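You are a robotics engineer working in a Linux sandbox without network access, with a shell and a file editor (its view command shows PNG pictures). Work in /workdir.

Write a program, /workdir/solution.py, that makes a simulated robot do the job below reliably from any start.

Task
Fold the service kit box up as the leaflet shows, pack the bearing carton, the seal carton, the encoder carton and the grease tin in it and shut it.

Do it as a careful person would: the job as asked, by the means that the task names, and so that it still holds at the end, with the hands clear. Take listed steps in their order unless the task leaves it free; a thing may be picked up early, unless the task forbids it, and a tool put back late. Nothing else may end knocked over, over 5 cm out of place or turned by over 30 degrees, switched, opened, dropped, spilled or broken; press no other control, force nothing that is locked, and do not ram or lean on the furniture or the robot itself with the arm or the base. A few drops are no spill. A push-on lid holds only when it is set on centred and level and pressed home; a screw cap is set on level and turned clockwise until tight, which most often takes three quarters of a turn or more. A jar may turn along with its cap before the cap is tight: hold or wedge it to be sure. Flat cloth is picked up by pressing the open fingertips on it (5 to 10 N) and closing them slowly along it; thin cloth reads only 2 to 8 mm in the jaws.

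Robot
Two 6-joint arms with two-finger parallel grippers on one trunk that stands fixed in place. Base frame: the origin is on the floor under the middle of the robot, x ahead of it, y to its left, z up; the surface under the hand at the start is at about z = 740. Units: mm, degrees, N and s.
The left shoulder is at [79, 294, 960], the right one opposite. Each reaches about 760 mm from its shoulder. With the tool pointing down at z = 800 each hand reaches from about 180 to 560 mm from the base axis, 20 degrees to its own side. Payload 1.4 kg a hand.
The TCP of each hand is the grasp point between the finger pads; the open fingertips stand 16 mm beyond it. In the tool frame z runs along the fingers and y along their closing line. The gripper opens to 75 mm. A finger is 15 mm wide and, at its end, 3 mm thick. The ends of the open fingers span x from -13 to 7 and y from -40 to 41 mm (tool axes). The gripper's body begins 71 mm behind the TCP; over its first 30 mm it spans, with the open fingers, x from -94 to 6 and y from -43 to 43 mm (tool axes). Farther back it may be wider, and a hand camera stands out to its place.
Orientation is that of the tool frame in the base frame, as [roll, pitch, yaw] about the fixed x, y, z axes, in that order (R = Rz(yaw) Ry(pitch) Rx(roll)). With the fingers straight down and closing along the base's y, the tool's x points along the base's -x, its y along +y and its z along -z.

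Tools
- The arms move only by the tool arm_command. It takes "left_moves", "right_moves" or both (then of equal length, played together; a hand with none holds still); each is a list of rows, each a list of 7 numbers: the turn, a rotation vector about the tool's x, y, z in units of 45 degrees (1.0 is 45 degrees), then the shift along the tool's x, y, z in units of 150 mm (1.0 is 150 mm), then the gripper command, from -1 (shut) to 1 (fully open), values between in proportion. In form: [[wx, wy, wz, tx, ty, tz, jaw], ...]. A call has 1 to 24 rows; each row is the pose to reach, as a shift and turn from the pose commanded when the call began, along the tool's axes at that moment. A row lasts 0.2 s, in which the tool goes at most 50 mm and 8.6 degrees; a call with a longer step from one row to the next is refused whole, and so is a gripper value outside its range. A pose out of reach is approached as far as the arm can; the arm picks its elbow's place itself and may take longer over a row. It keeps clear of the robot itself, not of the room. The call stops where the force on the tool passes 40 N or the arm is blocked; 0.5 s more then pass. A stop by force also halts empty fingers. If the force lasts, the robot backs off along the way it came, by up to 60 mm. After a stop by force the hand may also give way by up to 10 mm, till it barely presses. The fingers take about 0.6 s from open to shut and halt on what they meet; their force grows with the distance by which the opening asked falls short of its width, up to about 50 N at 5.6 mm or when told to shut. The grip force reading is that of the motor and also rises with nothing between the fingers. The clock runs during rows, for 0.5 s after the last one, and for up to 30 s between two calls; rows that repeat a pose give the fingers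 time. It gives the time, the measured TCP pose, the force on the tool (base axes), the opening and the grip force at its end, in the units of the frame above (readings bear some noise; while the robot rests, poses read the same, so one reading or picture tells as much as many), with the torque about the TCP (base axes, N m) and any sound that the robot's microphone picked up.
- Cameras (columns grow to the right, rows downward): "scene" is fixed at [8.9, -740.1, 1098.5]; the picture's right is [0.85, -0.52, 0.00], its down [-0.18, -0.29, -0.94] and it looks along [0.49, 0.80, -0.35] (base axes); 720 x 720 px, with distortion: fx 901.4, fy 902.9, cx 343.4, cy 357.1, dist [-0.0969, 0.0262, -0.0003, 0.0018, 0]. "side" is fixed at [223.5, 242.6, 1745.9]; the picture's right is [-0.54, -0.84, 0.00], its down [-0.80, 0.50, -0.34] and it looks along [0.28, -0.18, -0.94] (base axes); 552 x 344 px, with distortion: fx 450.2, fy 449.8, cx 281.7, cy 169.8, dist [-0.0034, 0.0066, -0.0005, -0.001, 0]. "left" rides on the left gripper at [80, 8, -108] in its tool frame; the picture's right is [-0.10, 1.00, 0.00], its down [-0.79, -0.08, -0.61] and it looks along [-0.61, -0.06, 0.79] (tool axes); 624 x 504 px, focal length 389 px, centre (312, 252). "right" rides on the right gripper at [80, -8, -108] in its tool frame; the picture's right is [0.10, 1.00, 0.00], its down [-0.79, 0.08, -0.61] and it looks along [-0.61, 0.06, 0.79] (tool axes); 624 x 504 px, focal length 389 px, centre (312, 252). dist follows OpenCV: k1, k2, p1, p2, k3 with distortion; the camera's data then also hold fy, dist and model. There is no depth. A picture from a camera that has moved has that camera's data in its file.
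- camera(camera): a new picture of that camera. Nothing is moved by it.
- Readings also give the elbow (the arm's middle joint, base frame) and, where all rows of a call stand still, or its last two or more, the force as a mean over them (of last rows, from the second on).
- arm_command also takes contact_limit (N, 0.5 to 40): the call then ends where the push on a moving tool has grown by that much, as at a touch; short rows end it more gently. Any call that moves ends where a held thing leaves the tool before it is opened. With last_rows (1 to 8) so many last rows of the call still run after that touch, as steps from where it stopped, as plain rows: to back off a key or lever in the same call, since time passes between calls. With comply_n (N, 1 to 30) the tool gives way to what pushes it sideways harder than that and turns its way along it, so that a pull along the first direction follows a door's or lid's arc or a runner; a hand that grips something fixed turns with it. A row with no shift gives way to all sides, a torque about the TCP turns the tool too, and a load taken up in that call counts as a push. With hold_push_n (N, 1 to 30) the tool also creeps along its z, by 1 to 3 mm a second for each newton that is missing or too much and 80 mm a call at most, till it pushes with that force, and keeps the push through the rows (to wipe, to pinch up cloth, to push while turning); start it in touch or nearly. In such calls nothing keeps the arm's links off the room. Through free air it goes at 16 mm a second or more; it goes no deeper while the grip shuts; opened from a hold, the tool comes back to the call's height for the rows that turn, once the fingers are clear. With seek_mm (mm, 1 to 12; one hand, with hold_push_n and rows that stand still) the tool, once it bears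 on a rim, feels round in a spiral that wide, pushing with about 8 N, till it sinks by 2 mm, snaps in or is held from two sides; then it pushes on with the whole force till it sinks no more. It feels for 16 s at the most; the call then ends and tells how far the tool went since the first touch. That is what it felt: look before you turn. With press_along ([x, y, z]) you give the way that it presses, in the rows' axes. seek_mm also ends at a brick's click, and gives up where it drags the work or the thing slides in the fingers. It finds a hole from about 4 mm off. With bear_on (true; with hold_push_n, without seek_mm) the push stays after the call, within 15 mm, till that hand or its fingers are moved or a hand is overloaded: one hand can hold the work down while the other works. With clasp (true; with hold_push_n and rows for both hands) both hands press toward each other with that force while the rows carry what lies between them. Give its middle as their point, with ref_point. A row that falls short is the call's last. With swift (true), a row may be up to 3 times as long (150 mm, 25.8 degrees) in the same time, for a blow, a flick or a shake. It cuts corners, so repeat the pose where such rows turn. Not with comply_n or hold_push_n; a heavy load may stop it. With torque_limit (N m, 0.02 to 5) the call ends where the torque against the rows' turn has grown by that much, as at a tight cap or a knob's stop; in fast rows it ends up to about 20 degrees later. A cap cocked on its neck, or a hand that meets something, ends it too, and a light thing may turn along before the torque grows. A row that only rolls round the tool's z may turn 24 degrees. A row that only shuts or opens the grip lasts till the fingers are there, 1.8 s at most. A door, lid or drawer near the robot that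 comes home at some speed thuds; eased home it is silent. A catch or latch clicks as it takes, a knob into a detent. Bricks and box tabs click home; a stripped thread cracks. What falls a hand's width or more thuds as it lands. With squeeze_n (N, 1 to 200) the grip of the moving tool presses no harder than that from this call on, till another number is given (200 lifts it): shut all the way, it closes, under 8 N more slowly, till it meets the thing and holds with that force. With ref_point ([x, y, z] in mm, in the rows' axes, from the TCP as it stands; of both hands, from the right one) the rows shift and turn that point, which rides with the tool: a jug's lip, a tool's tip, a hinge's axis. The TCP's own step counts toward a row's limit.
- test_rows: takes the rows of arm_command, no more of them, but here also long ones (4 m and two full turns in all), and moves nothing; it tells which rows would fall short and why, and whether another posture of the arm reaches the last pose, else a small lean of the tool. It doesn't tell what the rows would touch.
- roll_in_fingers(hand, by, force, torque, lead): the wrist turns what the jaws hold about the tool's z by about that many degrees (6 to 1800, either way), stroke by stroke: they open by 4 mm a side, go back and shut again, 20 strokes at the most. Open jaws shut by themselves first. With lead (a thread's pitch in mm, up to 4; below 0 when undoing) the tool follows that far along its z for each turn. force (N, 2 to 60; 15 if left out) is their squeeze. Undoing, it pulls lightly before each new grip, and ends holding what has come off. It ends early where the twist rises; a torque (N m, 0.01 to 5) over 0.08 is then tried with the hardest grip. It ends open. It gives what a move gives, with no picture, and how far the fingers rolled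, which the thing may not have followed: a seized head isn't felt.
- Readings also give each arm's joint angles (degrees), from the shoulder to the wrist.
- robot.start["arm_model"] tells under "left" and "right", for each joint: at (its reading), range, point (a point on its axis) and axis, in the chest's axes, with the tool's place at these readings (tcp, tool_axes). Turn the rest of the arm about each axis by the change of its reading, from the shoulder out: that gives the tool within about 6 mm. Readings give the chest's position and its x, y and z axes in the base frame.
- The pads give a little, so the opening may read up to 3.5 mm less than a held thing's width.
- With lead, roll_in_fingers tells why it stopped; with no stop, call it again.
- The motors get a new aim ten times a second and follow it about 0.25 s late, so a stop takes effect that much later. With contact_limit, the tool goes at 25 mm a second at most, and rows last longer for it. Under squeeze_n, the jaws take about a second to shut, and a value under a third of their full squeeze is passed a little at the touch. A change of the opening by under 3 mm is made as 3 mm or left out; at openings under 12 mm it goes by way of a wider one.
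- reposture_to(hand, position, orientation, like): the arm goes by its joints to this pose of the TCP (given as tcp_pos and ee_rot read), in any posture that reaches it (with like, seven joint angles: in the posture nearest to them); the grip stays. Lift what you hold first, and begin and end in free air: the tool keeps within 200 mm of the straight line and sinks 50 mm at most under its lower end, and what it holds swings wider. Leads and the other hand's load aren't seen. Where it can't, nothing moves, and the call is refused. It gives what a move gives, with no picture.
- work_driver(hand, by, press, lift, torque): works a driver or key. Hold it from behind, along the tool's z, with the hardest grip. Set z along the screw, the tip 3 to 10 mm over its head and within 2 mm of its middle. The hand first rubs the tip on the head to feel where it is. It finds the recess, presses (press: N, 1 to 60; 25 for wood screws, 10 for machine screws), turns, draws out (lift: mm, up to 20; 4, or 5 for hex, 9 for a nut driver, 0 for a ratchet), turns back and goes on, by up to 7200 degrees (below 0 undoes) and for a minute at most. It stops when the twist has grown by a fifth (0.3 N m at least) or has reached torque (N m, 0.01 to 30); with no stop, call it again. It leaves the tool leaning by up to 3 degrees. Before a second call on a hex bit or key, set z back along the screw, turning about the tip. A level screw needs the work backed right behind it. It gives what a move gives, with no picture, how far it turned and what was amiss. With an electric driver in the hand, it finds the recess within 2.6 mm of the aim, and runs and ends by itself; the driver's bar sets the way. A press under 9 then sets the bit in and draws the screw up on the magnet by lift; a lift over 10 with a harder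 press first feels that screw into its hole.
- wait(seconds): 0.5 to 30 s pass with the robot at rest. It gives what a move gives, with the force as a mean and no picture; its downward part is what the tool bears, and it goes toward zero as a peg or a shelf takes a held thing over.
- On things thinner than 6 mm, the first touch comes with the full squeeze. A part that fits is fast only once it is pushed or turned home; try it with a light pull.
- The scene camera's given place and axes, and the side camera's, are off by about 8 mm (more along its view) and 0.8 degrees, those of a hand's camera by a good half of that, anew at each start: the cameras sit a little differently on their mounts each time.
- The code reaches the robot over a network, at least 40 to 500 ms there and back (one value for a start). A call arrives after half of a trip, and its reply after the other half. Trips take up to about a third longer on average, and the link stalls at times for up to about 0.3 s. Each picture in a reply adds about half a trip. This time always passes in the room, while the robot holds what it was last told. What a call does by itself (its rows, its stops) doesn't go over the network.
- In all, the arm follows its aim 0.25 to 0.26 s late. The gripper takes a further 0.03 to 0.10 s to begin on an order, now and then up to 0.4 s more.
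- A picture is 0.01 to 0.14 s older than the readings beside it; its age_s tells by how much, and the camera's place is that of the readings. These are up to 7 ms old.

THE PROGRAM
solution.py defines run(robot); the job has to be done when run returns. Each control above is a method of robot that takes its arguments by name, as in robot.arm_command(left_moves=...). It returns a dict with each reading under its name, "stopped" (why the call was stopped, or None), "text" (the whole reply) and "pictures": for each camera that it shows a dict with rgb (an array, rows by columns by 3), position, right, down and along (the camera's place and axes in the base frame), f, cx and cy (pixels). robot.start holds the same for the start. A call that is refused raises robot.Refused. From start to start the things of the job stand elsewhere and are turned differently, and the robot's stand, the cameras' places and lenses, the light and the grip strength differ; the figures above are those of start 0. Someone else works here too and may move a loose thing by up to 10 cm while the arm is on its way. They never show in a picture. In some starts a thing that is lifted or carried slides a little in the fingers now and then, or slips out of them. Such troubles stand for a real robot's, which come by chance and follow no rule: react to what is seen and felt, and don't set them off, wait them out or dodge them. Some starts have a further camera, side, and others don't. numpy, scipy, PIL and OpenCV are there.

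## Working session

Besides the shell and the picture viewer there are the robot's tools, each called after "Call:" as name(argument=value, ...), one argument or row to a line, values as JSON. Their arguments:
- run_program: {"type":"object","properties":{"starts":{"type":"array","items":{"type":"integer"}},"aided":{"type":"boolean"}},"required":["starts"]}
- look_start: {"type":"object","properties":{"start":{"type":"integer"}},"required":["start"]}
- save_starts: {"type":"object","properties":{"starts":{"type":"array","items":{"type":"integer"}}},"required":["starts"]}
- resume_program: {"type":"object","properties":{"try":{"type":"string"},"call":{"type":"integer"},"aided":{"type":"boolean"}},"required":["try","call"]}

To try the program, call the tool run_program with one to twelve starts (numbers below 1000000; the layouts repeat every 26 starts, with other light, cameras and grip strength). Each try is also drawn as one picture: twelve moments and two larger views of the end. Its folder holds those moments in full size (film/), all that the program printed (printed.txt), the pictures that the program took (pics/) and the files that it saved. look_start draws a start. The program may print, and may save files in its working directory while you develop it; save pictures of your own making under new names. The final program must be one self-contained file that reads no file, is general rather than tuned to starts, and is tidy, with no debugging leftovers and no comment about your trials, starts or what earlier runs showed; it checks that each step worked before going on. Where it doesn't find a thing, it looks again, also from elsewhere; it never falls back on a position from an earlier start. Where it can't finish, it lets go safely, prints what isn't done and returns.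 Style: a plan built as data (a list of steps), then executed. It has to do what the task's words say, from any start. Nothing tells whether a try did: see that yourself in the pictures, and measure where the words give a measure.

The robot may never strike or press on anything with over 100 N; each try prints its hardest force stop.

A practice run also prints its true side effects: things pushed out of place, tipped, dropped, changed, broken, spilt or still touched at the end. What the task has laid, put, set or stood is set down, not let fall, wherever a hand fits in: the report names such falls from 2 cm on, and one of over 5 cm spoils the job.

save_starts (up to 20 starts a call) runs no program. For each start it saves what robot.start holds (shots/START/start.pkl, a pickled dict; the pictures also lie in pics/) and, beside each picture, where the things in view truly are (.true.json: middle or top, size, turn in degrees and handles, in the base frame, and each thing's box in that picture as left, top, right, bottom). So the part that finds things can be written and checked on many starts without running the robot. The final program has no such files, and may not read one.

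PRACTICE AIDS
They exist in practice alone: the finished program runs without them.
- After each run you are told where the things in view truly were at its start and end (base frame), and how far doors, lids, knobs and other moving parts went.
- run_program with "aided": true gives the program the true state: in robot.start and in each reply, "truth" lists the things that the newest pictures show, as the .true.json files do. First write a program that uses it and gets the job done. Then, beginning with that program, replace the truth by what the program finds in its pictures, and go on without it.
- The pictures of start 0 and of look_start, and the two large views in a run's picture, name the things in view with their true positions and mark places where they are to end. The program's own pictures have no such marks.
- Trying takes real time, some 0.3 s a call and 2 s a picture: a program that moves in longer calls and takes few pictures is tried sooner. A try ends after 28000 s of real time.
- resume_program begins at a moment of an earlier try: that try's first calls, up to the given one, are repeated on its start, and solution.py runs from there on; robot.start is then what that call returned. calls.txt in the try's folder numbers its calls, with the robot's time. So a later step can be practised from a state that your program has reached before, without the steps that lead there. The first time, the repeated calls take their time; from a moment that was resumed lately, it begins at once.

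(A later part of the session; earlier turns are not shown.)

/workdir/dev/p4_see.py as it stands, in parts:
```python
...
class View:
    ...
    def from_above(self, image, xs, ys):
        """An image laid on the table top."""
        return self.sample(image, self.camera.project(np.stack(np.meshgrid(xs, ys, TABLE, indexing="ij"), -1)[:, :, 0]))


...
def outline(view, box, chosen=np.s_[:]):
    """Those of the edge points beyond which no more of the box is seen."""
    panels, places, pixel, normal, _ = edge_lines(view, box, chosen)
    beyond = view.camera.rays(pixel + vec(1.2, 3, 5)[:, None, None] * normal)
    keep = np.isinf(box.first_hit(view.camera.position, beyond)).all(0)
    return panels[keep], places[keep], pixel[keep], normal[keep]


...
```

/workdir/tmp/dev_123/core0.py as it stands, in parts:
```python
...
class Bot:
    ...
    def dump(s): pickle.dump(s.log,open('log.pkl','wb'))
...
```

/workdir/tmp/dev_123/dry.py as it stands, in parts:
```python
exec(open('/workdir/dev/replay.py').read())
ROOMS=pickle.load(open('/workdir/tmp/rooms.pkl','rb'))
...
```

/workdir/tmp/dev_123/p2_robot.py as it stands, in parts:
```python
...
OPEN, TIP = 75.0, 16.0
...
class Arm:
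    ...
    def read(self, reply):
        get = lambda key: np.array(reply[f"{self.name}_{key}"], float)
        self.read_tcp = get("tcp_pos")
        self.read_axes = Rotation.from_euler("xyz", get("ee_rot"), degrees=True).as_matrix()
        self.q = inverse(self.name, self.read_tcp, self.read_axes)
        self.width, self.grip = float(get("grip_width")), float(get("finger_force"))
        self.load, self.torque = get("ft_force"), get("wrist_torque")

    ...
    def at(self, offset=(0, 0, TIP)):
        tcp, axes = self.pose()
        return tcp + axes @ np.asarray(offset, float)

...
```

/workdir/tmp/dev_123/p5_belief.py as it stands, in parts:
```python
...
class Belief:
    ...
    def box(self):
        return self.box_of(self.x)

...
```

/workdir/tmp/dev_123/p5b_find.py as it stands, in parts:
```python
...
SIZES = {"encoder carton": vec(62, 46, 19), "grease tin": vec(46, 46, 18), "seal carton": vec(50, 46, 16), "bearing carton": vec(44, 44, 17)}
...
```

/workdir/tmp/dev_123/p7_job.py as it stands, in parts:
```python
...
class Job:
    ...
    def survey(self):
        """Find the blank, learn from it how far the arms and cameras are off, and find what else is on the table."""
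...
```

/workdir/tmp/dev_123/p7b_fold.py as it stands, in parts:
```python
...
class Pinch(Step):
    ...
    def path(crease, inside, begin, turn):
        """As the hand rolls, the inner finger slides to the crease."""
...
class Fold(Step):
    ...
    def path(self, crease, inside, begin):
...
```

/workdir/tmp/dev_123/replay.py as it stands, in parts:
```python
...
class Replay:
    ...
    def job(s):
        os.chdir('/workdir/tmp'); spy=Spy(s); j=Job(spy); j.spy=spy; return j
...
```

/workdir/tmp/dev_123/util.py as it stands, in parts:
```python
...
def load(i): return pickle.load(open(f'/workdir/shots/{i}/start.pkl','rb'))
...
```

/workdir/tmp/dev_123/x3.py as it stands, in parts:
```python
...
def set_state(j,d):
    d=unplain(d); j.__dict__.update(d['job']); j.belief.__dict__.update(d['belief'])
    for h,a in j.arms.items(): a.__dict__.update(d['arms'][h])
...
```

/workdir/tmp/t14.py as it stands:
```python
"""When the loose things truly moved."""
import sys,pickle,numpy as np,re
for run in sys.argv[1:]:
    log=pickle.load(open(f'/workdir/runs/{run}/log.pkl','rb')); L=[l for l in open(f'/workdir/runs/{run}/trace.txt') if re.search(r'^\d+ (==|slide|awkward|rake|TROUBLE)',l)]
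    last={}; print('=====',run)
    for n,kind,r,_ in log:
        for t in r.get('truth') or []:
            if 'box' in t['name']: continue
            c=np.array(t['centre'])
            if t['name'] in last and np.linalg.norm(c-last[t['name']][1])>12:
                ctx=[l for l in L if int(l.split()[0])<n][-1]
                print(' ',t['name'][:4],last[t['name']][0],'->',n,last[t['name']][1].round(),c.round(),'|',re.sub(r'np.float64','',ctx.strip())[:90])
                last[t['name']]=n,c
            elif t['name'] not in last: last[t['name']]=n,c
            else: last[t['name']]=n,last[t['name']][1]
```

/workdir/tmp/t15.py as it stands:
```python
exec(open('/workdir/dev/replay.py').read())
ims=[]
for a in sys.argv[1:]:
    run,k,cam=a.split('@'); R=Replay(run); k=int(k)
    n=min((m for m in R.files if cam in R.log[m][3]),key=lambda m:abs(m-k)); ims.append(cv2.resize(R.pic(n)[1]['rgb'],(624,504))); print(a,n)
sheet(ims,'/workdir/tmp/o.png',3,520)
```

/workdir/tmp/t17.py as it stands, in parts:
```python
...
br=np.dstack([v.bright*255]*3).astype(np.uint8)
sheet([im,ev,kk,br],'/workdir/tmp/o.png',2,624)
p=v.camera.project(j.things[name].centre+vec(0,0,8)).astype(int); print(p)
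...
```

```bash
cd /workdir; python3 tmp/t14.py $(cd runs; ls -d 121_* 122_* 123_*) 2>&1 | grep -E "=====|74[89]\.\] \[.*(74[89]|  [0-9]+)\.\] \|" | grep -v "pack" | cut -c1-120 | awk '/=====/{h=$2;next}{print h,$0}'; grep -c awkward runs/12[23]_*/trace.txt | sed 's/runs.//;s/.trace.txt//' | paste - - - - - -
```

```text
121_start13   bear 92 -> 93 [ 588. -228.  748.] [ 590. -242.  748.] | 84 slide right side- (35, -1, 15) 0.3
121_start13   grea 382 -> 383 [372. 420. 749.] [319. 436. 749.] | 375 slide left side- (0, 1, 15) 0.1
121_start15   enco 467 -> 468 [402. 362. 749.] [380. 400. 749.] | 460 slide left side- (0, 1, 15) 0.1
121_start21   grea 242 -> 243 [418. 253. 749.] [447. 298. 749.] | 236 slide right side- (0, 1, 15) 0.1
121_start21   grea 434 -> 435 [447. 298. 749.] [464. 303. 749.] | 427 slide left side- (35, 1, 15) 0.1
121_start21   grea 489 -> 490 [464. 303. 749.] [432. 407. 749.] | 481 slide left side- (35, 1, 15) 0.1
122_start27   grea 757 -> 758 [490. 183. 749.] [504. 185. 749.] | 743 == fold wing- [('left', (250, 1, 15), 0.4)]
122_start30   bear 385 -> 386 [ 406. -265.  748.] [ 376. -354.  748.] | 377 slide left side+ (0, 1, 15) 0.1
122_start30   bear 528 -> 529 [ 376. -354.  748.] [ 346. -397.  748.] | 520 slide right side+ (0, -1, 15) 0.1
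122_start36   seal 498 -> 499 [ 285. -174.  748.] [ 280. -471.  748.] | 490 slide left side- (0, -1, 30) 0.3
122_start39   bear 94 -> 95 [ 588. -228.  748.] [ 587. -255.  748.] | 88 slide left side- (35, 1, 15) 0.2
122_start39   grea 407 -> 408 [372. 420. 749.] [340. 429. 749.] | 397 == twist back ear+ [('left', [(1, 30), 25], 4.8), ('right', [0
122_start40   seal 932 -> 933 [ 766. -225.  748.] [ 748. -229.  748.] | 928 rake right 5.254890770341423 [ 0.89489217  0.08365847 -0
122_start40   seal 943 -> 944 [ 748. -229.  748.] [ 711. -234.  748.] | 939 rake right 3.500480837729314 [ 0.89509222  0.08149017 -0
122_start41   enco 472 -> 473 [402. 362. 749.] [393. 398. 749.] | 464 slide right side- (0, -1, 15) 0.1
122_start41   enco 488 -> 489 [393. 398. 749.] [364. 408. 749.] | 478 == twist back ear+ [('left', [(1, 30), 25], 5.3), ('right', [0
122_start47   grea 239 -> 240 [418. 253. 749.] [445. 295. 749.] | 233 slide right side- (0, 1, 15) 0.1
122_start47   grea 435 -> 436 [445. 295. 749.] [490. 308. 749.] | 427 slide left side- (35, 1, 15) 0.1
122_start47   grea 498 -> 499 [490. 308. 749.] [494. 429. 749.] | 491 slide left side- (35, 1, 15) 0.1
123_start60   enco 238 -> 239 [424. 321. 749.] [492. 357. 749.] | 232 slide left side- (0, 1, 15) 0.2
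123_start60   grea 238 -> 239 [627. 139. 749.] [654. 111. 749.] | 232 slide left side- (0, 1, 15) 0.2
123_start60   grea 239 -> 240 [654. 111. 749.] [670.  39. 749.] | 232 slide left side- (0, 1, 15) 0.2
123_start62   seal 358 -> 359 [ 285. -174.  748.] [ 280. -287.  748.] | 351 slide left side+ (0, 1, 15) 0.1
123_start62   seal 390 -> 391 [ 280. -287.  748.] [ 270. -294.  748.] | 383 slide right side- (35, 1, 15) 0.2
123_start62   seal 391 -> 392 [ 270. -294.  748.] [ 254. -293.  748.] | 383 slide right side- (35, 1, 15) 0.2
123_start62   bear 902 -> 903 [713. -71. 748.] [ 631. -100.  748.] | 899 rake right 3.669077241969323 [ 0.77346077  0.26975638 -0.57
123_start63   bear 450 -> 451 [ 354. -257.  748.] [ 354. -248.  760.] | 440 == curl top [('right', (0, 1, 8), 1.5), ('left', [-15, 2
123_start67   bear 126 -> 127 [ 551. -224.  748.] [ 565. -254.  748.] | 118 slide left flap (0, -1, 15) 2.6
123_start67   bear 138 -> 139 [ 565. -254.  748.] [ 597. -287.  748.] | 132 slide left flap (0, -1, -25) 2.9
123_start67   enco 501 -> 502 [402. 362. 749.] [392. 403. 749.] | 494 slide right side- (0, -1, 15) 0.1
123_start67   enco 516 -> 517 [392. 403. 749.] [ 62. 604.  39.] | 508 slide left side- (0, 1, 15) 0.1
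123_start74   grea 385 -> 386 [395. 337. 749.] [398. 355. 749.] | 377 slide right side- (0, -1, 15) 0.1
122_start26:6	122_start27:9	122_start28:7	122_start30:7	122_start36:7	122_start39:8
122_start40:9	122_start41:10	122_start45:10	122_start47:11	122_start49:7	122_start51:7
123_start55:6	123_start57:7	123_start60:7	123_start61:7	123_start62:7	123_start63:12
123_start64:8	123_start65:9	123_start67:13	123_start69:6	123_start74:7	123_start77:16
```

```bash
cd /workdir; cat > tmp/t20.py <<'E'
exec(open('/workdir/dev/replay.py').read())
seen={}
for run in sys.argv[2:]:
    R=Replay(run); j=R.job(); j.note=lambda *a:None
    try: views=j.survey()
    except Exception as e: print(run,'EXC',repr(e)); continue
    T=j.spy.T; i=int(run.split('start')[1])%26
    xs,ys=np.arange(100.,1000,5),np.arange(-800.,801,5)
    tb=np.max([v.from_above(v.kinds['table'],xs,ys) for v in views],0); sn=np.max([v.from_above(v.kinds['table']*0+1,xs,ys) for v in views],0)
    cnt=np.sum([v.from_above(v.kinds['table'],xs,ys) for v in views],0)
    pickle.dump((tb,sn,cnt,j.edge,{n:t.centre for n,t in j.things.items()},j.box.outline()),open(f'/workdir/tmp/bare_{run}.pkl','wb'))
    print(run,i,j.edge,[(n[0],(j.things[n].centre-T[n]['centre'])[:2].round().tolist() if n in j.things and n in T else None) for n in SIZES],flush=True)
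E
R=($(cd runs; ls -d 121_* 122_* 123_*)); (python3 tmp/t20.py x ${R[@]:0:18} > tmp/t20a.txt 2>&1 &  python3 tmp/t20.py x ${R[@]:18} > tmp/t20b.txt 2>&1; wait); cat tmp/t20a.txt tmp/t20b.txt | cut -c1-150
```

```text
121_start13 13 288.0 [('e', [-15.0, -5.0]), ('g', [-13.0, -3.0]), ('s', [-15.0, -7.0]), ('b', [-11.0, -4.0])]
121_start15 15 346.0 [('e', [-5.0, 1.0]), ('g', [-7.0, 1.0]), ('s', [-2.0, -0.0]), ('b', [-2.0, -1.0])]
121_start16 16 240.0 [('e', [-15.0, -1.0]), ('g', [-17.0, 2.0]), ('s', [-8.0, 2.0]), ('b', [-9.0, 1.0])]
121_start18 18 244.0 [('e', [-9.0, 5.0]), ('g', [-7.0, 6.0]), ('s', [-5.0, 5.0]), ('b', [-6.0, 5.0])]
121_start19 19 246.0 [('e', [-6.0, -1.0]), ('g', [-6.0, -3.0]), ('s', [-4.0, -4.0]), ('b', [-6.0, -3.0])]
121_start20 20 300.0 [('e', [-2.0, 3.0]), ('g', [-1.0, -3.0]), ('s', [-4.0, -3.0]), ('b', [-5.0, -2.0])]
121_start21 21 342.0 [('e', [-10.0, 9.0]), ('g', [-10.0, 5.0]), ('s', [-6.0, 5.0]), ('b', [-7.0, 6.0])]
121_start23 23 242.0 [('e', [-10.0, -5.0]), ('g', [-8.0, -2.0]), ('s', [-9.0, -5.0]), ('b', [-8.0, -6.0])]
121_start24 24 244.0 [('e', [-8.0, 2.0]), ('g', [-9.0, 3.0]), ('s', [-7.0, 1.0]), ('b', [-8.0, 1.0])]
121_start25 25 282.0 [('e', [-21.0, -1.0]), ('g', [-22.0, -0.0]), ('s', [-16.0, -2.0]), ('b', [-14.0, -2.0])]
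121_start6 6 188.0 [('e', [-13.0, -3.0]), ('g', [-14.0, -2.0]), ('s', [-8.0, -4.0]), ('b', [-14.0, -2.0])]
121_start7 7 246.0 [('e', [-6.0, -0.0]), ('g', [-4.0, 1.0]), ('s', [-4.0, -2.0]), ('b', [-5.0, 1.0])]
122_start26 0 290.0 [('e', [-11.0, -3.0]), ('g', [-15.0, -2.0]), ('s', [-8.0, -3.0]), ('b', [-10.0, -3.0])]
122_start27 EXC error("OpenCV(4.12.0) /io/opencv/modules/imgproc/src/morph.dispatch.cpp:1178: error: (-215:Assertion failed) !_src.empty() in function
122_start28 EXC error("OpenCV(4.12.0) /io/opencv/modules/imgproc/src/morph.dispatch.cpp:1178: error: (-215:Assertion failed) !_src.empty() in function
122_start30 4 250.0 [('e', [-1.0, 3.0]), ('g', [6.0, 9.0]), ('s', [3.0, -0.0]), ('b', [-1.0, 2.0])]
122_start36 EXC error("OpenCV(4.12.0) /io/opencv/modules/imgproc/src/morph.dispatch.cpp:1178: error: (-215:Assertion failed) !_src.empty() in function
122_start39 EXC error("OpenCV(4.12.0) /io/opencv/modules/imgproc/src/morph.dispatch.cpp:1178: error: (-215:Assertion failed) !_src.empty() in function
122_start40 14 302.0 [('e', [-3.0, -8.0]), ('g', [-0.0, -5.0]), ('s', [-3.0, -5.0]), ('b', [1.0, -3.0])]
122_start41 EXC error("OpenCV(4.12.0) /io/opencv/modules/imgproc/src/morph.dispatch.cpp:1178: error: (-215:Assertion failed) !_src.empty() in function
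122_start45 EXC error("OpenCV(4.12.0) /io/opencv/modules/imgproc/src/morph.dispatch.cpp:1178: error: (-215:Assertion failed) !_src.empty() in function
122_start47 21 340.0 [('e', [-14.0, -5.0]), ('g', [-14.0, -2.0]), ('s', [-8.0, -5.0]), ('b', [-9.0, -4.0])]
122_start49 23 242.0 [('e', [-9.0, -1.0]), ('g', [-6.0, 2.0]), ('s', [-0.0, -3.0]), ('b', [-8.0, 6.0])]
122_start51 EXC error("OpenCV(4.12.0) /io/opencv/modules/imgproc/src/morph.dispatch.cpp:1178: error: (-215:Assertion failed) !_src.empty() in function
123_start55 3 200.0 [('e', [2.0, 1.0]), ('g', [-2.0, -2.0]), ('s', [0.0, 3.0]), ('b', [-2.0, 1.0])]
123_start57 5 250.0 [('e', [-0.0, -5.0]), ('g', [-4.0, -5.0]), ('s', [1.0, -3.0]), ('b', [-0.0, -4.0])]
123_start60 EXC error("OpenCV(4.12.0) /io/opencv/modules/imgproc/src/morph.dispatch.cpp:1178: error: (-215:Assertion failed) !_src.empty() in function
123_start61 EXC error("OpenCV(4.12.0) /io/opencv/modules/imgproc/src/morph.dispatch.cpp:1178: error: (-215:Assertion failed) !_src.empty() in function
123_start62 10 248.0 [('e', [-6.0, -2.0]), ('g', [-6.0, -1.0]), ('s', [-2.0, -3.0]), ('b', [-4.0, -4.0])]
123_start63 EXC error("OpenCV(4.12.0) /io/opencv/modules/imgproc/src/morph.dispatch.cpp:1178: error: (-215:Assertion failed) !_src.empty() in function
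123_start64 EXC error("OpenCV(4.12.0) /io/opencv/modules/imgproc/src/morph.dispatch.cpp:1178: error: (-215:Assertion failed) !_src.empty() in function
123_start65 EXC error("OpenCV(4.12.0) /io/opencv/modules/imgproc/src/morph.dispatch.cpp:1178: error: (-215:Assertion failed) !_src.empty() in function
123_start67 EXC error("OpenCV(4.12.0) /io/opencv/modules/imgproc/src/morph.dispatch.cpp:1178: error: (-215:Assertion failed) !_src.empty() in function
123_start69 EXC error("OpenCV(4.12.0) /io/opencv/modules/imgproc/src/morph.dispatch.cpp:1178: error: (-215:Assertion failed) !_src.empty() in function
123_start74 22 194.0 [('e', [-6.0, -2.0]), ('g', [-8.0, 2.0]), ('s', [-7.0, 2.0]), ('b', [-8.0, 1.0])]
123_start77 EXC error("OpenCV(4.12.0) /io/opencv/modules/imgproc/src/morph.dispatch.cpp:1178: error: (-215:Assertion failed) !_src.empty() in function
```

```bash
cd /workdir; cat > tmp/t21.py <<'E'
import glob,pickle,cv2,numpy as np,sys
sys.path.insert(0,'/workdir/dev')
ims=[]
for f in sorted(glob.glob('/workdir/tmp/bare_*.pkl'))[:24]:
    tb,sn,cnt,edge,th,o=pickle.load(open(f,'rb'))
    im=np.zeros(tb.shape+(3,),np.uint8); im[sn>.5]=(90,90,90); im[tb>.5]=(160,110,60); im[cnt>1.5]=(230,170,100)
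    P=lambda p:(int((p[1]+800)/5),int((p[0]-100)/5))
    for p in o: cv2.circle(im,P(p),0,(0,0,255),-1)
    for n,p in th.items(): cv2.circle(im,P(p),3,(0,255,0),-1)
    for y in(-600,-400,400,600): cv2.line(im,P((100,y)),P((130,y)),(255,255,255))
    im=im[::-1,::-1].copy(); cv2.putText(im,f.split('start')[1][:-4],(3,14),0,.5,(255,255,255)); ims.append(im)
while len(ims)%4: ims.append(ims[0]*0)
cv2.imwrite('/workdir/tmp/o.png',np.vstack([np.hstack(ims[k:k+4]) for k in range(0,len(ims),4)]))
E
python3 tmp/t21.py
```

```text
(no output)
```

View /workdir/tmp/o.png

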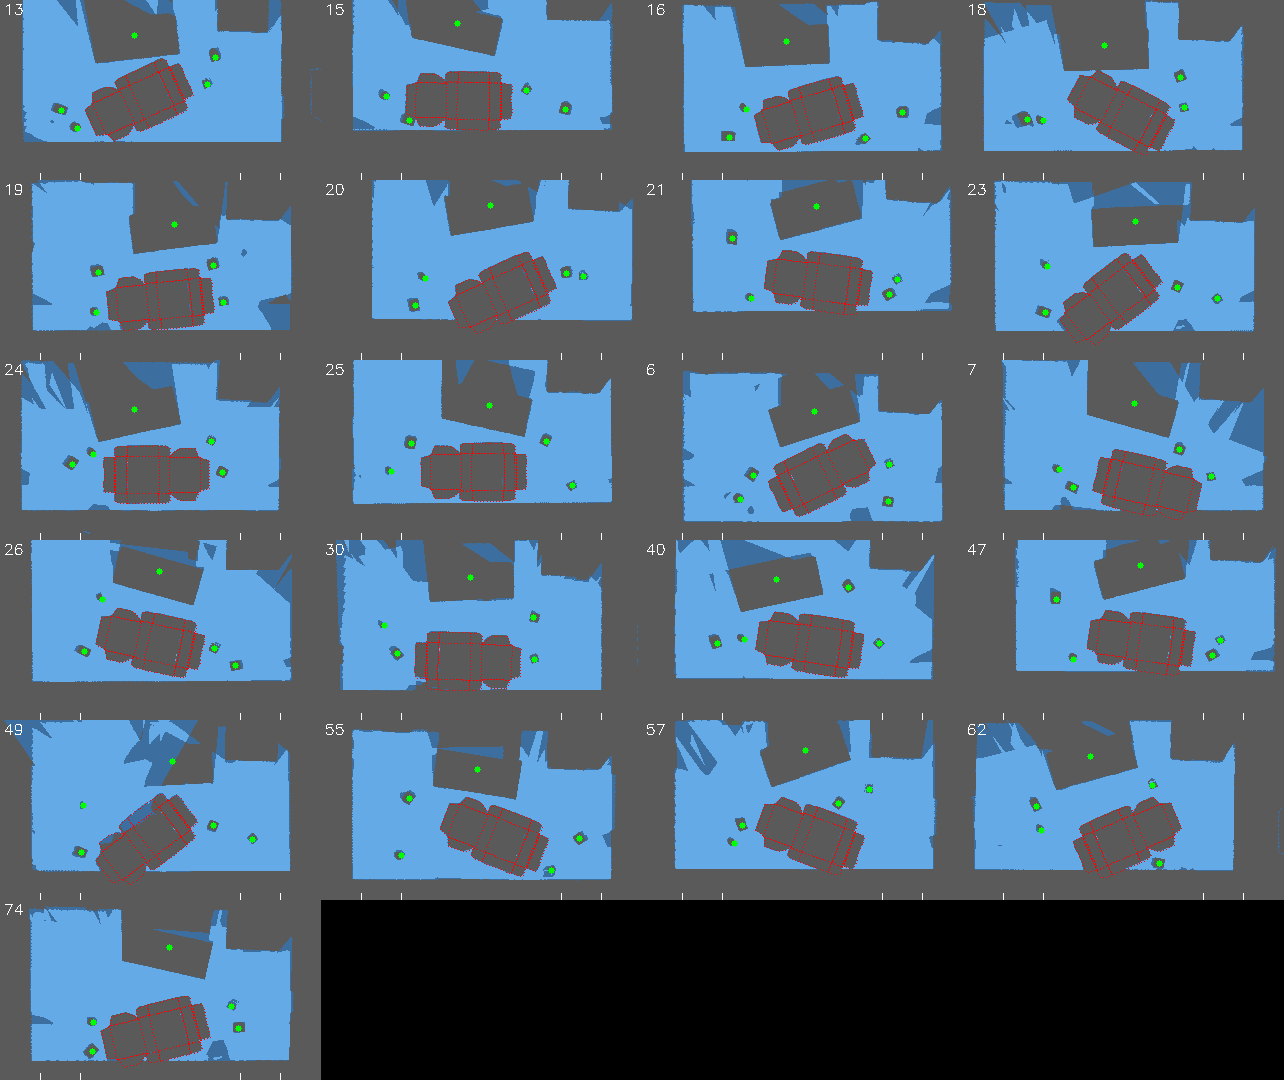

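```bash
cd /workdir; n=$(grep -n "== shut" runs/123_start63/trace.txt | head -1 | cut -d: -f1); tail -n +$n runs/123_start63/trace.txt | head -24 | sed 's/lfe=[0-9]* //;s/rfe=[0-9]* //;s/wt=[0-9]* //;s/iw=[0-9]* //' | cut -c1-190; for r in 123_start57 123_start61 123_start64 122_start45; do grep -E "slope (120|135|144|150)" runs/$r/trace.txt | sed 's/lfe=[0-9]* //;s/rfe=[0-9]* //;s/wt=[0-9]* //;s/iw=[0-9]* //' | cut -c1-170; done
```

```text
1015 == shut lid [('left', (0, -1, 10), 0.5), ('right', [], 0.3)]
1018 look r  [[2, 1, -1]] [(46, 3)] box 431,-5,14 d(0,-2,0.4) s-=90 s+=89 fe-=90 fe+=90 be-=89(-4) be+=93 fr=90 to=76(+5) in=103(-5) ba=32 w-=88 w+=90 fl=70  t=1858/2951/0.4
1025 look l  [[-1, -1, 0]] [(0, 21), (269, 0), (486, 0)] box 432,-4,14 d(1,-3,0.4) s-=90 s+=89 fe-=90 fe+=90 be-=89(-4) be+=93 fr=90 to=76(+5) in=103(-5) ba=33 w-=88 w+=90 fl=70  t=1870/2962
1028   slope 50 [-0.  1. -2.] [ 1.  2. -1.] llw=88 ls=90 fw=90 lbe=89 lf=70 bw=49 rlw=90 rbe=93 rs=89 @431,-1,14
1029   slope 70 [ 2.  1. -1.] [-1.  1. -2.] llw=88 ls=90 fw=90 lbe=89 l=3 lf=70 bw=66 rlw=90 rbe=93 rs=89 @431,-1,14
1030   slope 88 [ 2.  2. -2.] [-1.  2.  0.] llw=88 ls=90 fw=90 lbe=89 l=5 lf=70 bw=83 rlw=90 rbe=93 rs=89 @431,-1,14
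1031   slope 104 [ 1.  0. -2.] [-4.  4.  0.] llw=88 ls=90 fw=90 lbe=90 l=13 lf=70 bw=90 rlw=90 rbe=93 rs=89 @431,-1,14
1032   slope 120 [ 1. -3.  2.] [-1.  3.  2.] llw=88 ls=90 fw=90 lbe=91 l=27 lf=70 bw=91 rlw=90 rbe=93 rs=89 @431,-3,14
1033   slope 135 [ 2. -7.  7.] [ 0.  5. -0.] llw=88 ls=90 fw=90 lbe=92 l=43 lf=70 bw=91 rlw=90 rbe=93 rs=89 @431,-5,14
1035   slope 144 [ 2. -4.  5.] [-5.  5.  2.] llw=88 ls=90 fw=90 lbe=92 l=35 lf=70 bw=90 rlw=90 rbe=93 rs=89 @435,-29,14
1036   slope 150 [ 2. -2.  2.] [1. 2. 3.] llw=88 ls=90 fw=90 lbe=92 l=41 lf=70 bw=90 rlw=90 rbe=93 rs=89 @435,-29,14
1039 look r ba,li [[6, 28, 0]] [(54, 0), (255, 0), (504, 0)] box 434,-31,13 d(-1,-2,-0.7) s-=90 s+=89 fe-=90 fe+=90 be-=92(-8) be+=93 fr=90 to=76(+5) in=103(-5) ba=90 li=41(+3) w-=88 w+=90 f
1039 CHECKPOINT 1039
1043   tuck 152 76 [array([-1.,  1., -4.]), array([-3., -3., -2.])] [array([ 6., -2.,  0.]), array([-4.,  7.,  5.])] llw=88 ls=90 fw=90 lbe=92 l=44 lf=94 bw=91 rlw=90 rbe=93 rs=89 @439,-47,1
1044   tuck 153 88 [array([-2.,  1., -9.]), array([-3., -2., -2.])] [array([ 9., -5.,  2.]), array([-2.,  6.,  5.])] llw=88 ls=90 fw=90 lbe=92 l=44 lf=116 bw=90 rlw=90 rbe=93 rs=89 @440,-48,
1045   tuck 154 100 [array([  6., -12.,  -5.]), array([-3.,  1., -4.])] [array([ 6., -3.,  0.]), array([-1.,  7.,  4.])] llw=88 ls=90 fw=90 lbe=92 l=37 lf=155 bw=90 rlw=90 rbe=93 rs=89 @441,
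1046   tuck 154 108 [array([  8., -13.,  -5.]), array([-2.,  8., -8.])] [array([-7., -4.,  0.]), array([2., 2., 4.])] llw=88 ls=90 fw=90 lbe=91 l=31 lf=163 bw=90 rlw=90 rbe=93 rs=89 @442,-65
1047   tuck 154 108 [array([  7., -10.,  -2.]), array([-2.,  8., -8.])] [array([-7., -3., -0.]), array([1., 3., 5.])] llw=88 ls=90 fw=90 lbe=91 l=33 lf=161 bw=90 rlw=90 rbe=93 rs=89 @442,-65
1048   tuck 158 108 [array([ 2., -7., -4.]), array([-2.,  8., -7.])] [array([-5., -1.,  1.]), array([-0.,  3.,  5.])] llw=88 ls=90 fw=90 lbe=90 l=40 lf=151 bw=90 rlw=90 rbe=93 rs=89 @442,-65
1049   tuck 162 107 [array([-2., -7., -5.]), array([-2.,  8., -7.])] [array([-5., -1.,  2.]), array([-1.,  1.,  4.])] llw=88 ls=90 fw=90 lbe=90 l=45 lf=143 bw=90 rlw=90 rbe=93 rs=89 @442,-65
1050   tuck 166 104 [array([-2., -3., -2.]), array([-1.,  4., -3.])] [array([-5., -2.,  3.]), array([-3.,  2.,  6.])] llw=88 ls=90 fw=90 lbe=90 l=53 lf=138 bw=90 rlw=90 rbe=93 rs=89 @442,-65
1051   tuck 168 103 [array([-2., -3., -1.]), array([-2.,  2., -4.])] [array([ 2., -1.,  1.]), array([-3.,  2.,  5.])] llw=88 ls=90 fw=90 lbe=90 l=53 lf=138 bw=90 rlw=90 rbe=93 rs=89 @442,-65
1052   tuck 171 96 [array([-4.,  6.,  5.]), array([-1.,  3., -4.])] [array([2., 1., 0.]), array([-2.,  0.,  8.])] llw=88 ls=90 fw=90 lbe=90 l=56 lf=126 bw=90 rlw=90 rbe=93 rs=89 @442,-65,14
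1058 look r ba,li [[2, 37, 0]] [(35, 7), (230, 0), (494, 1)] box 440,-68,14 d(-2,-1,0.2) s-=90 s+=89 fe-=90 fe+=90 be-=89(-6) be+=89 fr=90 to=76(+6) in=103(-5) ba=83 li=56 w-=88 w+=90 fl=72 
1007   slope 120 [ 1.  4. -7.] [-2.  2.  3.] lbe=90 llw=92 ls=89 bw=90 l=30 lf=71 fw=90 rlw=93 rbe=90 rs=89 @408,-37,0
1008   slope 135 [-1.  5. -8.] [-3.  1.  4.] lbe=90 llw=92 ls=89 bw=90 l=45 lf=71 fw=90 rlw=93 rbe=90 rs=89 @408,-37,0
1010   slope 144 [-3.  6. -8.] [0. 1. 3.] lbe=90 llw=92 ls=89 bw=90 l=55 lf=71 fw=90 rlw=93 rbe=90 rs=89 @408,-37,0
1011   slope 150 [-4.  5. -7.] [ 3. -0.  3.] lbe=90 llw=92 ls=89 bw=90 l=61 lf=71 fw=90 rlw=93 rbe=90 rs=89 @408,-37,0
1007   slope 120 [ 0.  2. -5.] [-1.  1.  3.] fw=90 ls=88 rs=89 bw=90 lf=68 lbe=90 rbe=90 l=27 rlw=91 llw=87 @435,84,15
1008   slope 135 [-1.  4. -7.] [-2.  1.  2.] fw=90 ls=88 rs=89 bw=90 lf=68 lbe=90 rbe=90 l=43 rlw=91 llw=87 @435,84,15
1010   slope 144 [-2.  4. -8.] [ 0. -0.  3.] fw=90 ls=88 rs=89 bw=90 lf=68 lbe=90 rbe=90 l=52 rlw=91 llw=87 @435,84,15
1011   slope 150 [-3.  4. -8.] [0. 1. 3.] fw=90 ls=88 rs=89 bw=90 lf=68 lbe=90 rbe=90 l=61 rlw=91 llw=87 @435,84,15
1117   slope 120 [ 1.  2. -6.] [-2.  2.  0.] lf=61 llw=91 l=29 rlw=92 fw=90 lbe=90 bw=90 rbe=90 rs=89 ls=89 @457,-37,14
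1118   slope 135 [ 0.  5. -7.] [-4.  2.  4.] lf=61 llw=91 l=46 rlw=92 fw=90 lbe=90 bw=90 rbe=90 rs=89 ls=89 @457,-37,14
1120   slope 144 [ 0.  5. -7.] [ 5. -0.  1.] lf=61 llw=91 l=56 rlw=92 fw=90 lbe=90 bw=90 rbe=90 rs=89 ls=89 @457,-37,14
1121   slope 150 [ 0.  6. -6.] [2. 1. 1.] lf=61 llw=91 l=63 rlw=92 fw=90 lbe=90 bw=90 rbe=90 rs=89 ls=89 @457,-37,14
1055   slope 120 [ 1.  2. -5.] [-3.  3.  2.] lf=69 l=30 llw=85 fw=90 rlw=93 bw=90 rbe=90 lbe=90 rs=89 ls=89 @387,-75,-1
1056   slope 135 [-1.  4. -7.] [-3.  4.  3.] lf=69 l=45 llw=85 fw=90 rlw=93 bw=90 rbe=90 lbe=90 rs=89 ls=89 @387,-75,-1
1058   slope 144 [-2.  4. -7.] [-5.  2.  1.] lf=69 l=54 llw=87 fw=90 rlw=93 bw=90 rbe=90 lbe=90 rs=89 ls=89 @387,-75,-1
1059   slope 150 [-3.  5. -7.] [-4.  3.  4.] lf=69 l=61 llw=87 fw=90 rlw=93 bw=90 rbe=90 lbe=90 rs=89 ls=89 @387,-75,-1
```

```bash
cd /workdir; cat > tmp/t22.py <<'E'
exec(open('/workdir/dev/replay.py').read())
for run,a,b,h in (('123_start63',1026,1037,'left'),('123_start61',1002,1012,'left')):
    R=Replay(run); ks=sorted(int(f.split('_')[-1][:-4]) for f in glob.glob(R.dir+'/look_*.pkl')); k=min(x for x in ks if x>=b-1)
    d,cams,kw,T,n1=pickle.load(open(f'{R.dir}/look_{k}.pkl','rb')); j=R.job(); set_state(j,d); arm=j.arms[h]
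    print(run,arm.error.round(1),[l for l in open(R.dir+'/trace.txt') if '== shut' in l][0].strip())
    for n in range(a,b):
        r=R.log[n][2]
        if h+'_tcp_pos' not in r: continue
        arm.read(r); box=j.box; loc=lambda p:((p-box.at(0,0))@box.axes).round()
        print(n,'w%.0f S%.0f'%(arm.width,arm.grip),[loc(arm.at((0,s*arm.width/2,TIP))) for s in (1,-1)],(arm.load@box.axes).round(),arm.q.round())
E
python3 tmp/t22.py; python3 tmp/t15.py 123_start63@1023@left 123_start63@1037@right 123_start63@1038@scene 123_start63@1039@side 123_start63@1024@scene 123_start63@1025@side
```

```text
123_start63 [ 0.6  0.6  0.4  3.2  1.6  2.  16.7  0.2  0.6  0.  -1.1 -0.3] 1015 == shut lid [('left', (0, -1, 10), 0.5), ('right', [], 0.3)]
1026 w0 S0 [array([ -0., 320.,  82.]), array([ -0., 320.,  82.])] [-2. -3.  1.] [ 36.  39. 118.  46.  65.  30.]
1027 w0 S0 [array([  0., 233.,  82.]), array([  0., 233.,  82.])] [ 2.  3. -2.] [ 19.  31. 136.  -4.  69. -14.]
1028 w0 S0 [array([ -0., 192., 118.]), array([ -0., 192., 118.])] [ 1.  1. -1.] [ 10.  20. 141. -16.  63. -32.]
1029 w0 S0 [array([ -3., 142., 128.]), array([ -3., 142., 128.])] [-0.  1. -2.] [ -1.  16. 140. -20.  53. -44.]
1030 w0 S0 [array([ -1.,  98., 127.]), array([ -1.,  98., 127.])] [-1.  2.  0.] [-11.  16. 135. -18.  42. -50.]
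1031 w0 S0 [array([  1.,  71., 112.]), array([  1.,  71., 112.])] [-3.  5.  0.] [-17.  18. 128.  -9.  32. -50.]
1032 w75 S0 [array([  0., 116.,  49.]), array([ 1., 59., 98.])] [-0.  3.  2.] [-18.  22. 127.  -5.  26. -47.]
1033 w75 S0 [array([ -1., 108.,  44.]), array([ 0., 47., 87.])] [ 1.  5. -0.] [-21.  24. 124.  -1.  21. -47.]
1034 w75 S0 [array([ -1., 106.,  44.]), array([-0., 45., 88.])] [0. 4. 1.] [-21.  24. 124.  -1.  21. -47.]
1035 w75 S0 [array([-1., 89., 46.]), array([-1., 29., 91.])] [-4.  6.  2.] [-23.  25. 122.  -2.  20. -49.]
1036 w75 S0 [array([ 0., 87., 40.]), array([-0., 27., 86.])] [1. 1. 3.] [-23.  26. 122.  -4.  21. -49.]
123_start61 [-0.4  0.4  0.1 -0.5 -0.7  3.6 -4.7 -3.4  2.3 -0.  -0.3  0.1] 989 == shut lid [('left', (0, -1, 10), 1.0), ('right', [], 0.1)]
1002 w0 S11 [array([ -0., 235.,  79.]), array([ -0., 235.,  79.])] [ 3.  5. -4.] [ 34.  44. 112.  45.  70.  21.]
1003 w0 S12 [array([  1., 192., 117.]), array([  1., 192., 117.])] [ 3.  2. -2.] [ 26.  30. 121.  28.  70.  -1.]
1004 w0 S11 [array([ -1., 140., 131.]), array([ -1., 140., 131.])] [ 3.  2. -1.] [ 16.  21. 128.  10.  63. -22.]
1005 w0 S12 [array([ -3.,  98., 124.]), array([ -3.,  98., 124.])] [-0.  2. -1.] [  7.  19. 129.   3.  53. -33.]
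1006 w0 S11 [array([  0.,  70., 113.]), array([  0.,  70., 113.])] [-2.  4.  3.] [ -1.  19. 126.   5.  42. -37.]
1007 w75 S0 [array([  1., 108.,  60.]), array([  1.,  53., 111.])] [-0.  2.  3.] [ -1.  22. 125.   6.  37. -34.]
1008 w75 S0 [array([ 3., 95., 52.]), array([  2.,  37., 100.])] [-1.  1.  2.] [ -5.  23. 124.   6.  32. -35.]
1009 w75 S0 [array([ 3., 95., 52.]), array([  2.,  37., 100.])] [-2.  1.  3.] [ -5.  23. 124.   6.  32. -35.]
1010 w75 S0 [array([ 2., 92., 42.]), array([ 2., 34., 89.])] [ 0. -0.  3.] [ -6.  25. 124.   4.  32. -36.]
1011 w75 S0 [array([ 3., 87., 34.]), array([ 2., 29., 81.])] [0. 1. 3.] [ -7.  27. 124.   1.  31. -37.]
123_start63@1023@left 1023
123_start63@1037@right 1037
123_start63@1038@scene 1038
123_start63@1039@side 1039
123_start63@1024@scene 1024
123_start63@1025@side 1025
```

View /workdir/tmp/o.png

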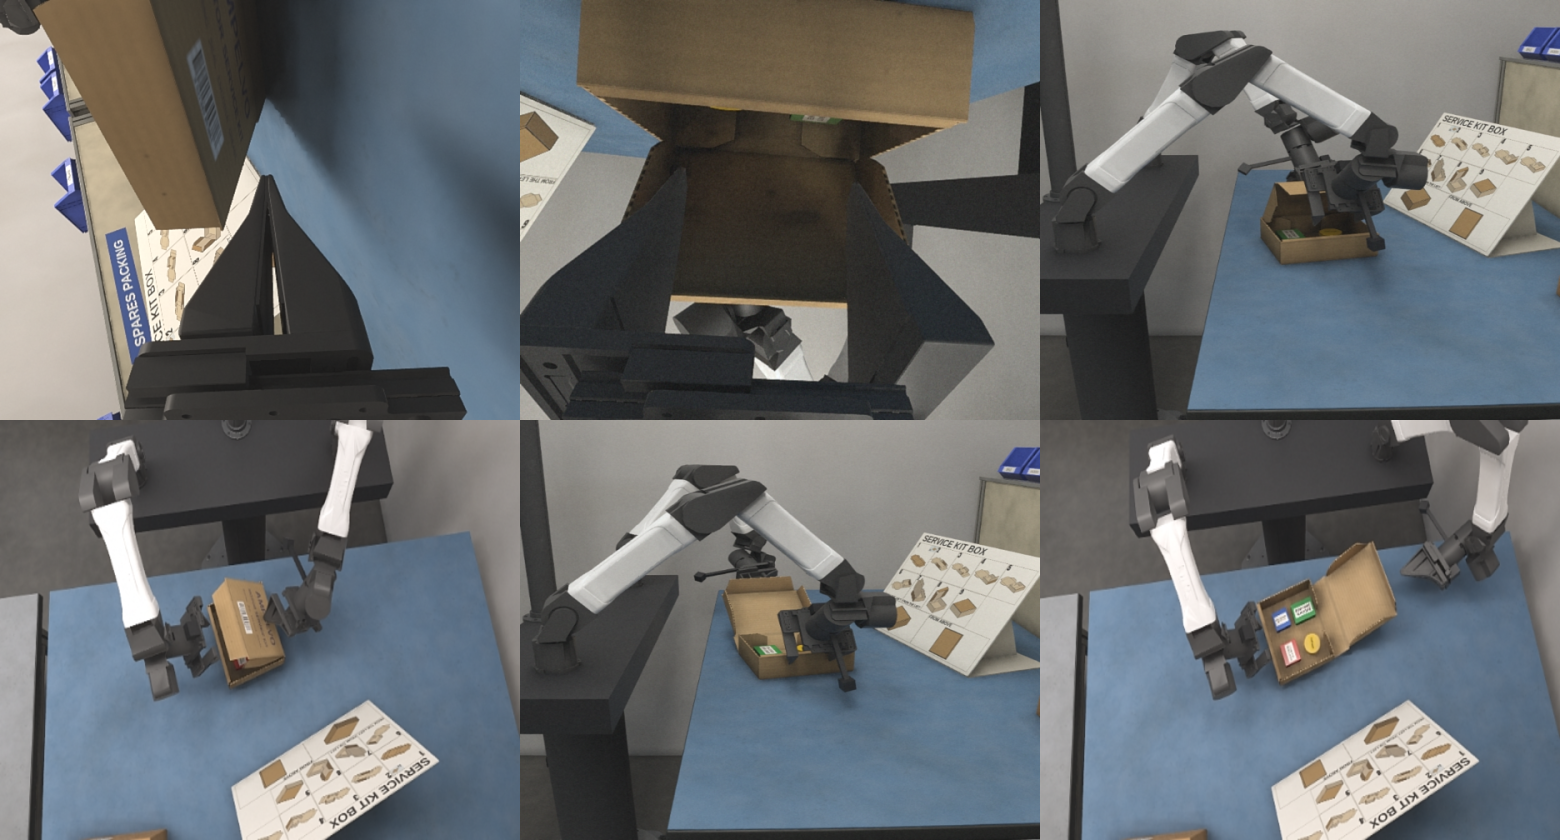

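```bash
cd /workdir; grep -A40 -m1 "TROUBLE shut" runs/123_start63/trace.txt | sed 's/s-=.*in=[0-9(+-]*)* //' | cut -c1-170 | head -24; ls runs/123_start63/look_1[12]*.pkl | tr '\n' ' ' | sed 's/runs.123_start63.//g'
```

```text
1127 TROUBLE shut lid Trouble('it did not stay shut')
1137 look ssl ba,li [[-1, -1, 1]] [(342, 0), (366, 36), (265, 0)] box 482,-123,14 d(-0,1,0.1) ba=86 li=80 w-=88 w+=90 fl=93(-37)  t=2050/3189/19.6
1139 awkward shut lid 20.0 to [480. -80.] 0.0
1139 TROUBLE shut lid Trouble('it is out of reach')
1149 look ssr  [[-2, 0, 1]] [(336, 1), (259, 33), (154, 32)] box 483,-123,14 d(1,1,0.1) ba=86 li=80 w-=88 w+=90 fl=93(-37)  t=2094/3214/1.3
1151 awkward shut lid 20.0 to [480. -80.] 0.0
1151 TROUBLE shut lid Trouble('it is out of reach')
1161 look ssr  [[0, 0, 0]] [(340, 0), (260, 32), (155, 32)] box 483,-123,14 d(1,1,0.1) ba=86 li=80 w-=88 w+=90 fl=93(-36)  t=2119/3236/1.2
1163 awkward shut lid 20.0 to [ 480. -120.] -15.0
1163 TROUBLE shut lid Trouble('it is out of reach')
1173 look ssr  [[0, 0, 0]] [(341, 0), (262, 31), (157, 36)] box 483,-123,14 d(1,1,0.1) ba=86 li=80 w-=88 w+=90 fl=93(-36)  t=2147/3262/1.9
1175 awkward shut lid 20.0 to [ 505. -120.] 0.0
1175 TROUBLE shut lid Trouble('it is out of reach')
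1185 look ssr  [[0, 0, 0]] [(341, 0), (263, 30), (153, 34)] box 483,-123,14 d(1,1,0.1) ba=86 li=80 w-=88 w+=90 fl=93(-35)  t=2177/3290/1.9
1187 awkward shut lid 20.0 to [ 505. -120.] 0.0
1187 TROUBLE shut lid Trouble('it is out of reach')
1197 look ssr  [[0, 1, 0]] [(341, 0), (265, 24), (153, 32)] box 483,-123,14 d(1,1,0.1) ba=86 li=80 w-=88 w+=90 fl=93(-33)  t=2206/3317/1.8
1199 awkward shut lid 20.0 to [430. -40.] -15.0
1199 TROUBLE shut lid Trouble('it is out of reach')
1209 look ssr  [[0, -1, 0]] [(342, 0), (266, 4), (155, 31)] box 482,-123,14 d(0,1,0.2) ba=86 li=80 w-=88 w+=90 fl=93(-32)  t=2235/3343/1.5
1209 LEFT ['shut lid']
look_1116.pkl look_1118.pkl look_1121.pkl look_1124.pkl look_1134.pkl look_1146.pkl look_1158.pkl look_117.pkl look_1170.pkl look_1182.pkl look_1194.pkl look_1206.pkl look_121.pkl look_128.pkl 
```

```bash
cd /workdir; for f in runs/12[123]_*/trace.txt; do awk '/slope 150/{f=1} f&&/look . ba,li/{match($0,/ba=[^ ]* li=[^ ]*/); printf "%s; ", substr($0,RSTART,RLENGTH); f=0}' $f; done; echo; for f in runs/12[123]_*/trace.txt; do grep -c "tuck 152" $f; done | tr '\n' ' '; echo;  grep -h "slope 135" runs/12[123]_*/trace.txt | sed 's/.*slope 135 //;s/\].*\[/]/;s/\] .*//' | cut -d']' -f1 | tr '\n' ' '; grep -n "fingertips" -B3 -A12 dev/p5_belief.py | sed -n 1,40p
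```

```text
ba=90 li=60; ba=90 li=63; ba=90 li=60(-3); ba=90 li=62; ba=88(+4) li=86(-4); ba=75(+9) li=56(-8); ba=69(+3) li=56(-3); ba=86(+5) li=57(-8); ba=78(+9) li=57(-14); ba=90 li=82; ba=84(+4) li=58(-9); ba=90 li=60; ba=90(-3) li=61(+3); ba=90 li=61; ba=90 li=60; ba=90(-3) li=61(+4); ba=90 li=61; ba=90(+4) li=61(-6); ba=91(-58) li=43(-43); ba=90(-5) li=47(+7); ba=85 li=71; ba=85 li=72; ba=85(+6) li=73(-7); ba=90 li=62; ba=90(+3) li=62(-4); ba=90 li=61; ba=90 li=61; ba=90 li=61; ba=90(+4) li=61(-4); ba=90(+3) li=61(-3); ba=90 li=62; ba=90 li=41(+3); ba=90(+3) li=63(-4); ba=90 li=65; ba=90 li=62; 
0 0 1 1 0 1 0 8 1 0 1 1 1 1 1 1 14 1 1 0 1 1 1 0 0 1 0 1 1 4 1 1 0 0 1 0 
[ 1.  3. -6. [-1.  3. -7. [ 1.  4. -6. [ -1.   6. -10. [  2.   6. -24. [ -1.   2. -22. [ -3.  -7. -13. [ -2.   4. -17. [  2.   3. -21. [  4.   9. -15. [  5.   7. -19. [-2. -4. -8. [ 2.  1. -1. [-1. -3. -7. [ 1.  3. -5. [ 1.  3. -6. [ 0.  4. -5. [-1. -3. -7. [ 2. -3. -7. [ 1. -3. -4. [  3.  -5. -21. [  3.  -4. -19. [  5.  -4. -19. [ 0.  4. -7. [ 0.  6. -9. [-1.  4. -7. [-1.  5. -8. [-1.  5. -6. [-1.  5. -8. [-1.  4. -7. [ 2. -3. -5. [ 2. -7.  7. [ 0.  5. -7. [-0.  1. -6. [ -0.   5. -10. 95-        return camera.moved(error[-6:])
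96-
97-    def learn_mount(self, view):
98:        """Place a hand's camera by where it sees the open fingertips."""
99-        place, axes = self.mounts[view.name]
100-        camera = replace(view.given, position=place, axes=axes)
101:        found = fingertips(view, camera.project(FINGER_APEX))
102-        if found is None:
103-            return
104-        mount = np.arange(len(self.x))[BLOCK[view.name]][-6:]
105-        tips = lambda change: camera.moved(change).project(FINGER_APEX).ravel()
106-        slope = np.zeros((4, len(self.x)))
107-        slope[:, mount] = np.transpose([tips(self.x[mount] + e) - tips(self.x[mount]) for e in np.eye(6)])
108-        gain = self.cov @ slope.T @ np.linalg.inv(slope @ self.cov @ slope.T + 1.5 ** 2 * np.eye(4))
109-        self.x = self.x + gain @ (found.ravel() - tips(self.x[mount]))
110-        self.cov = self.cov - gain @ slope @ self.cov
111-
112-    def slopes(self, view, x, panels, places, normals):
113-        """Pixels of points on the box, and how they move along their normals with the state."""
```

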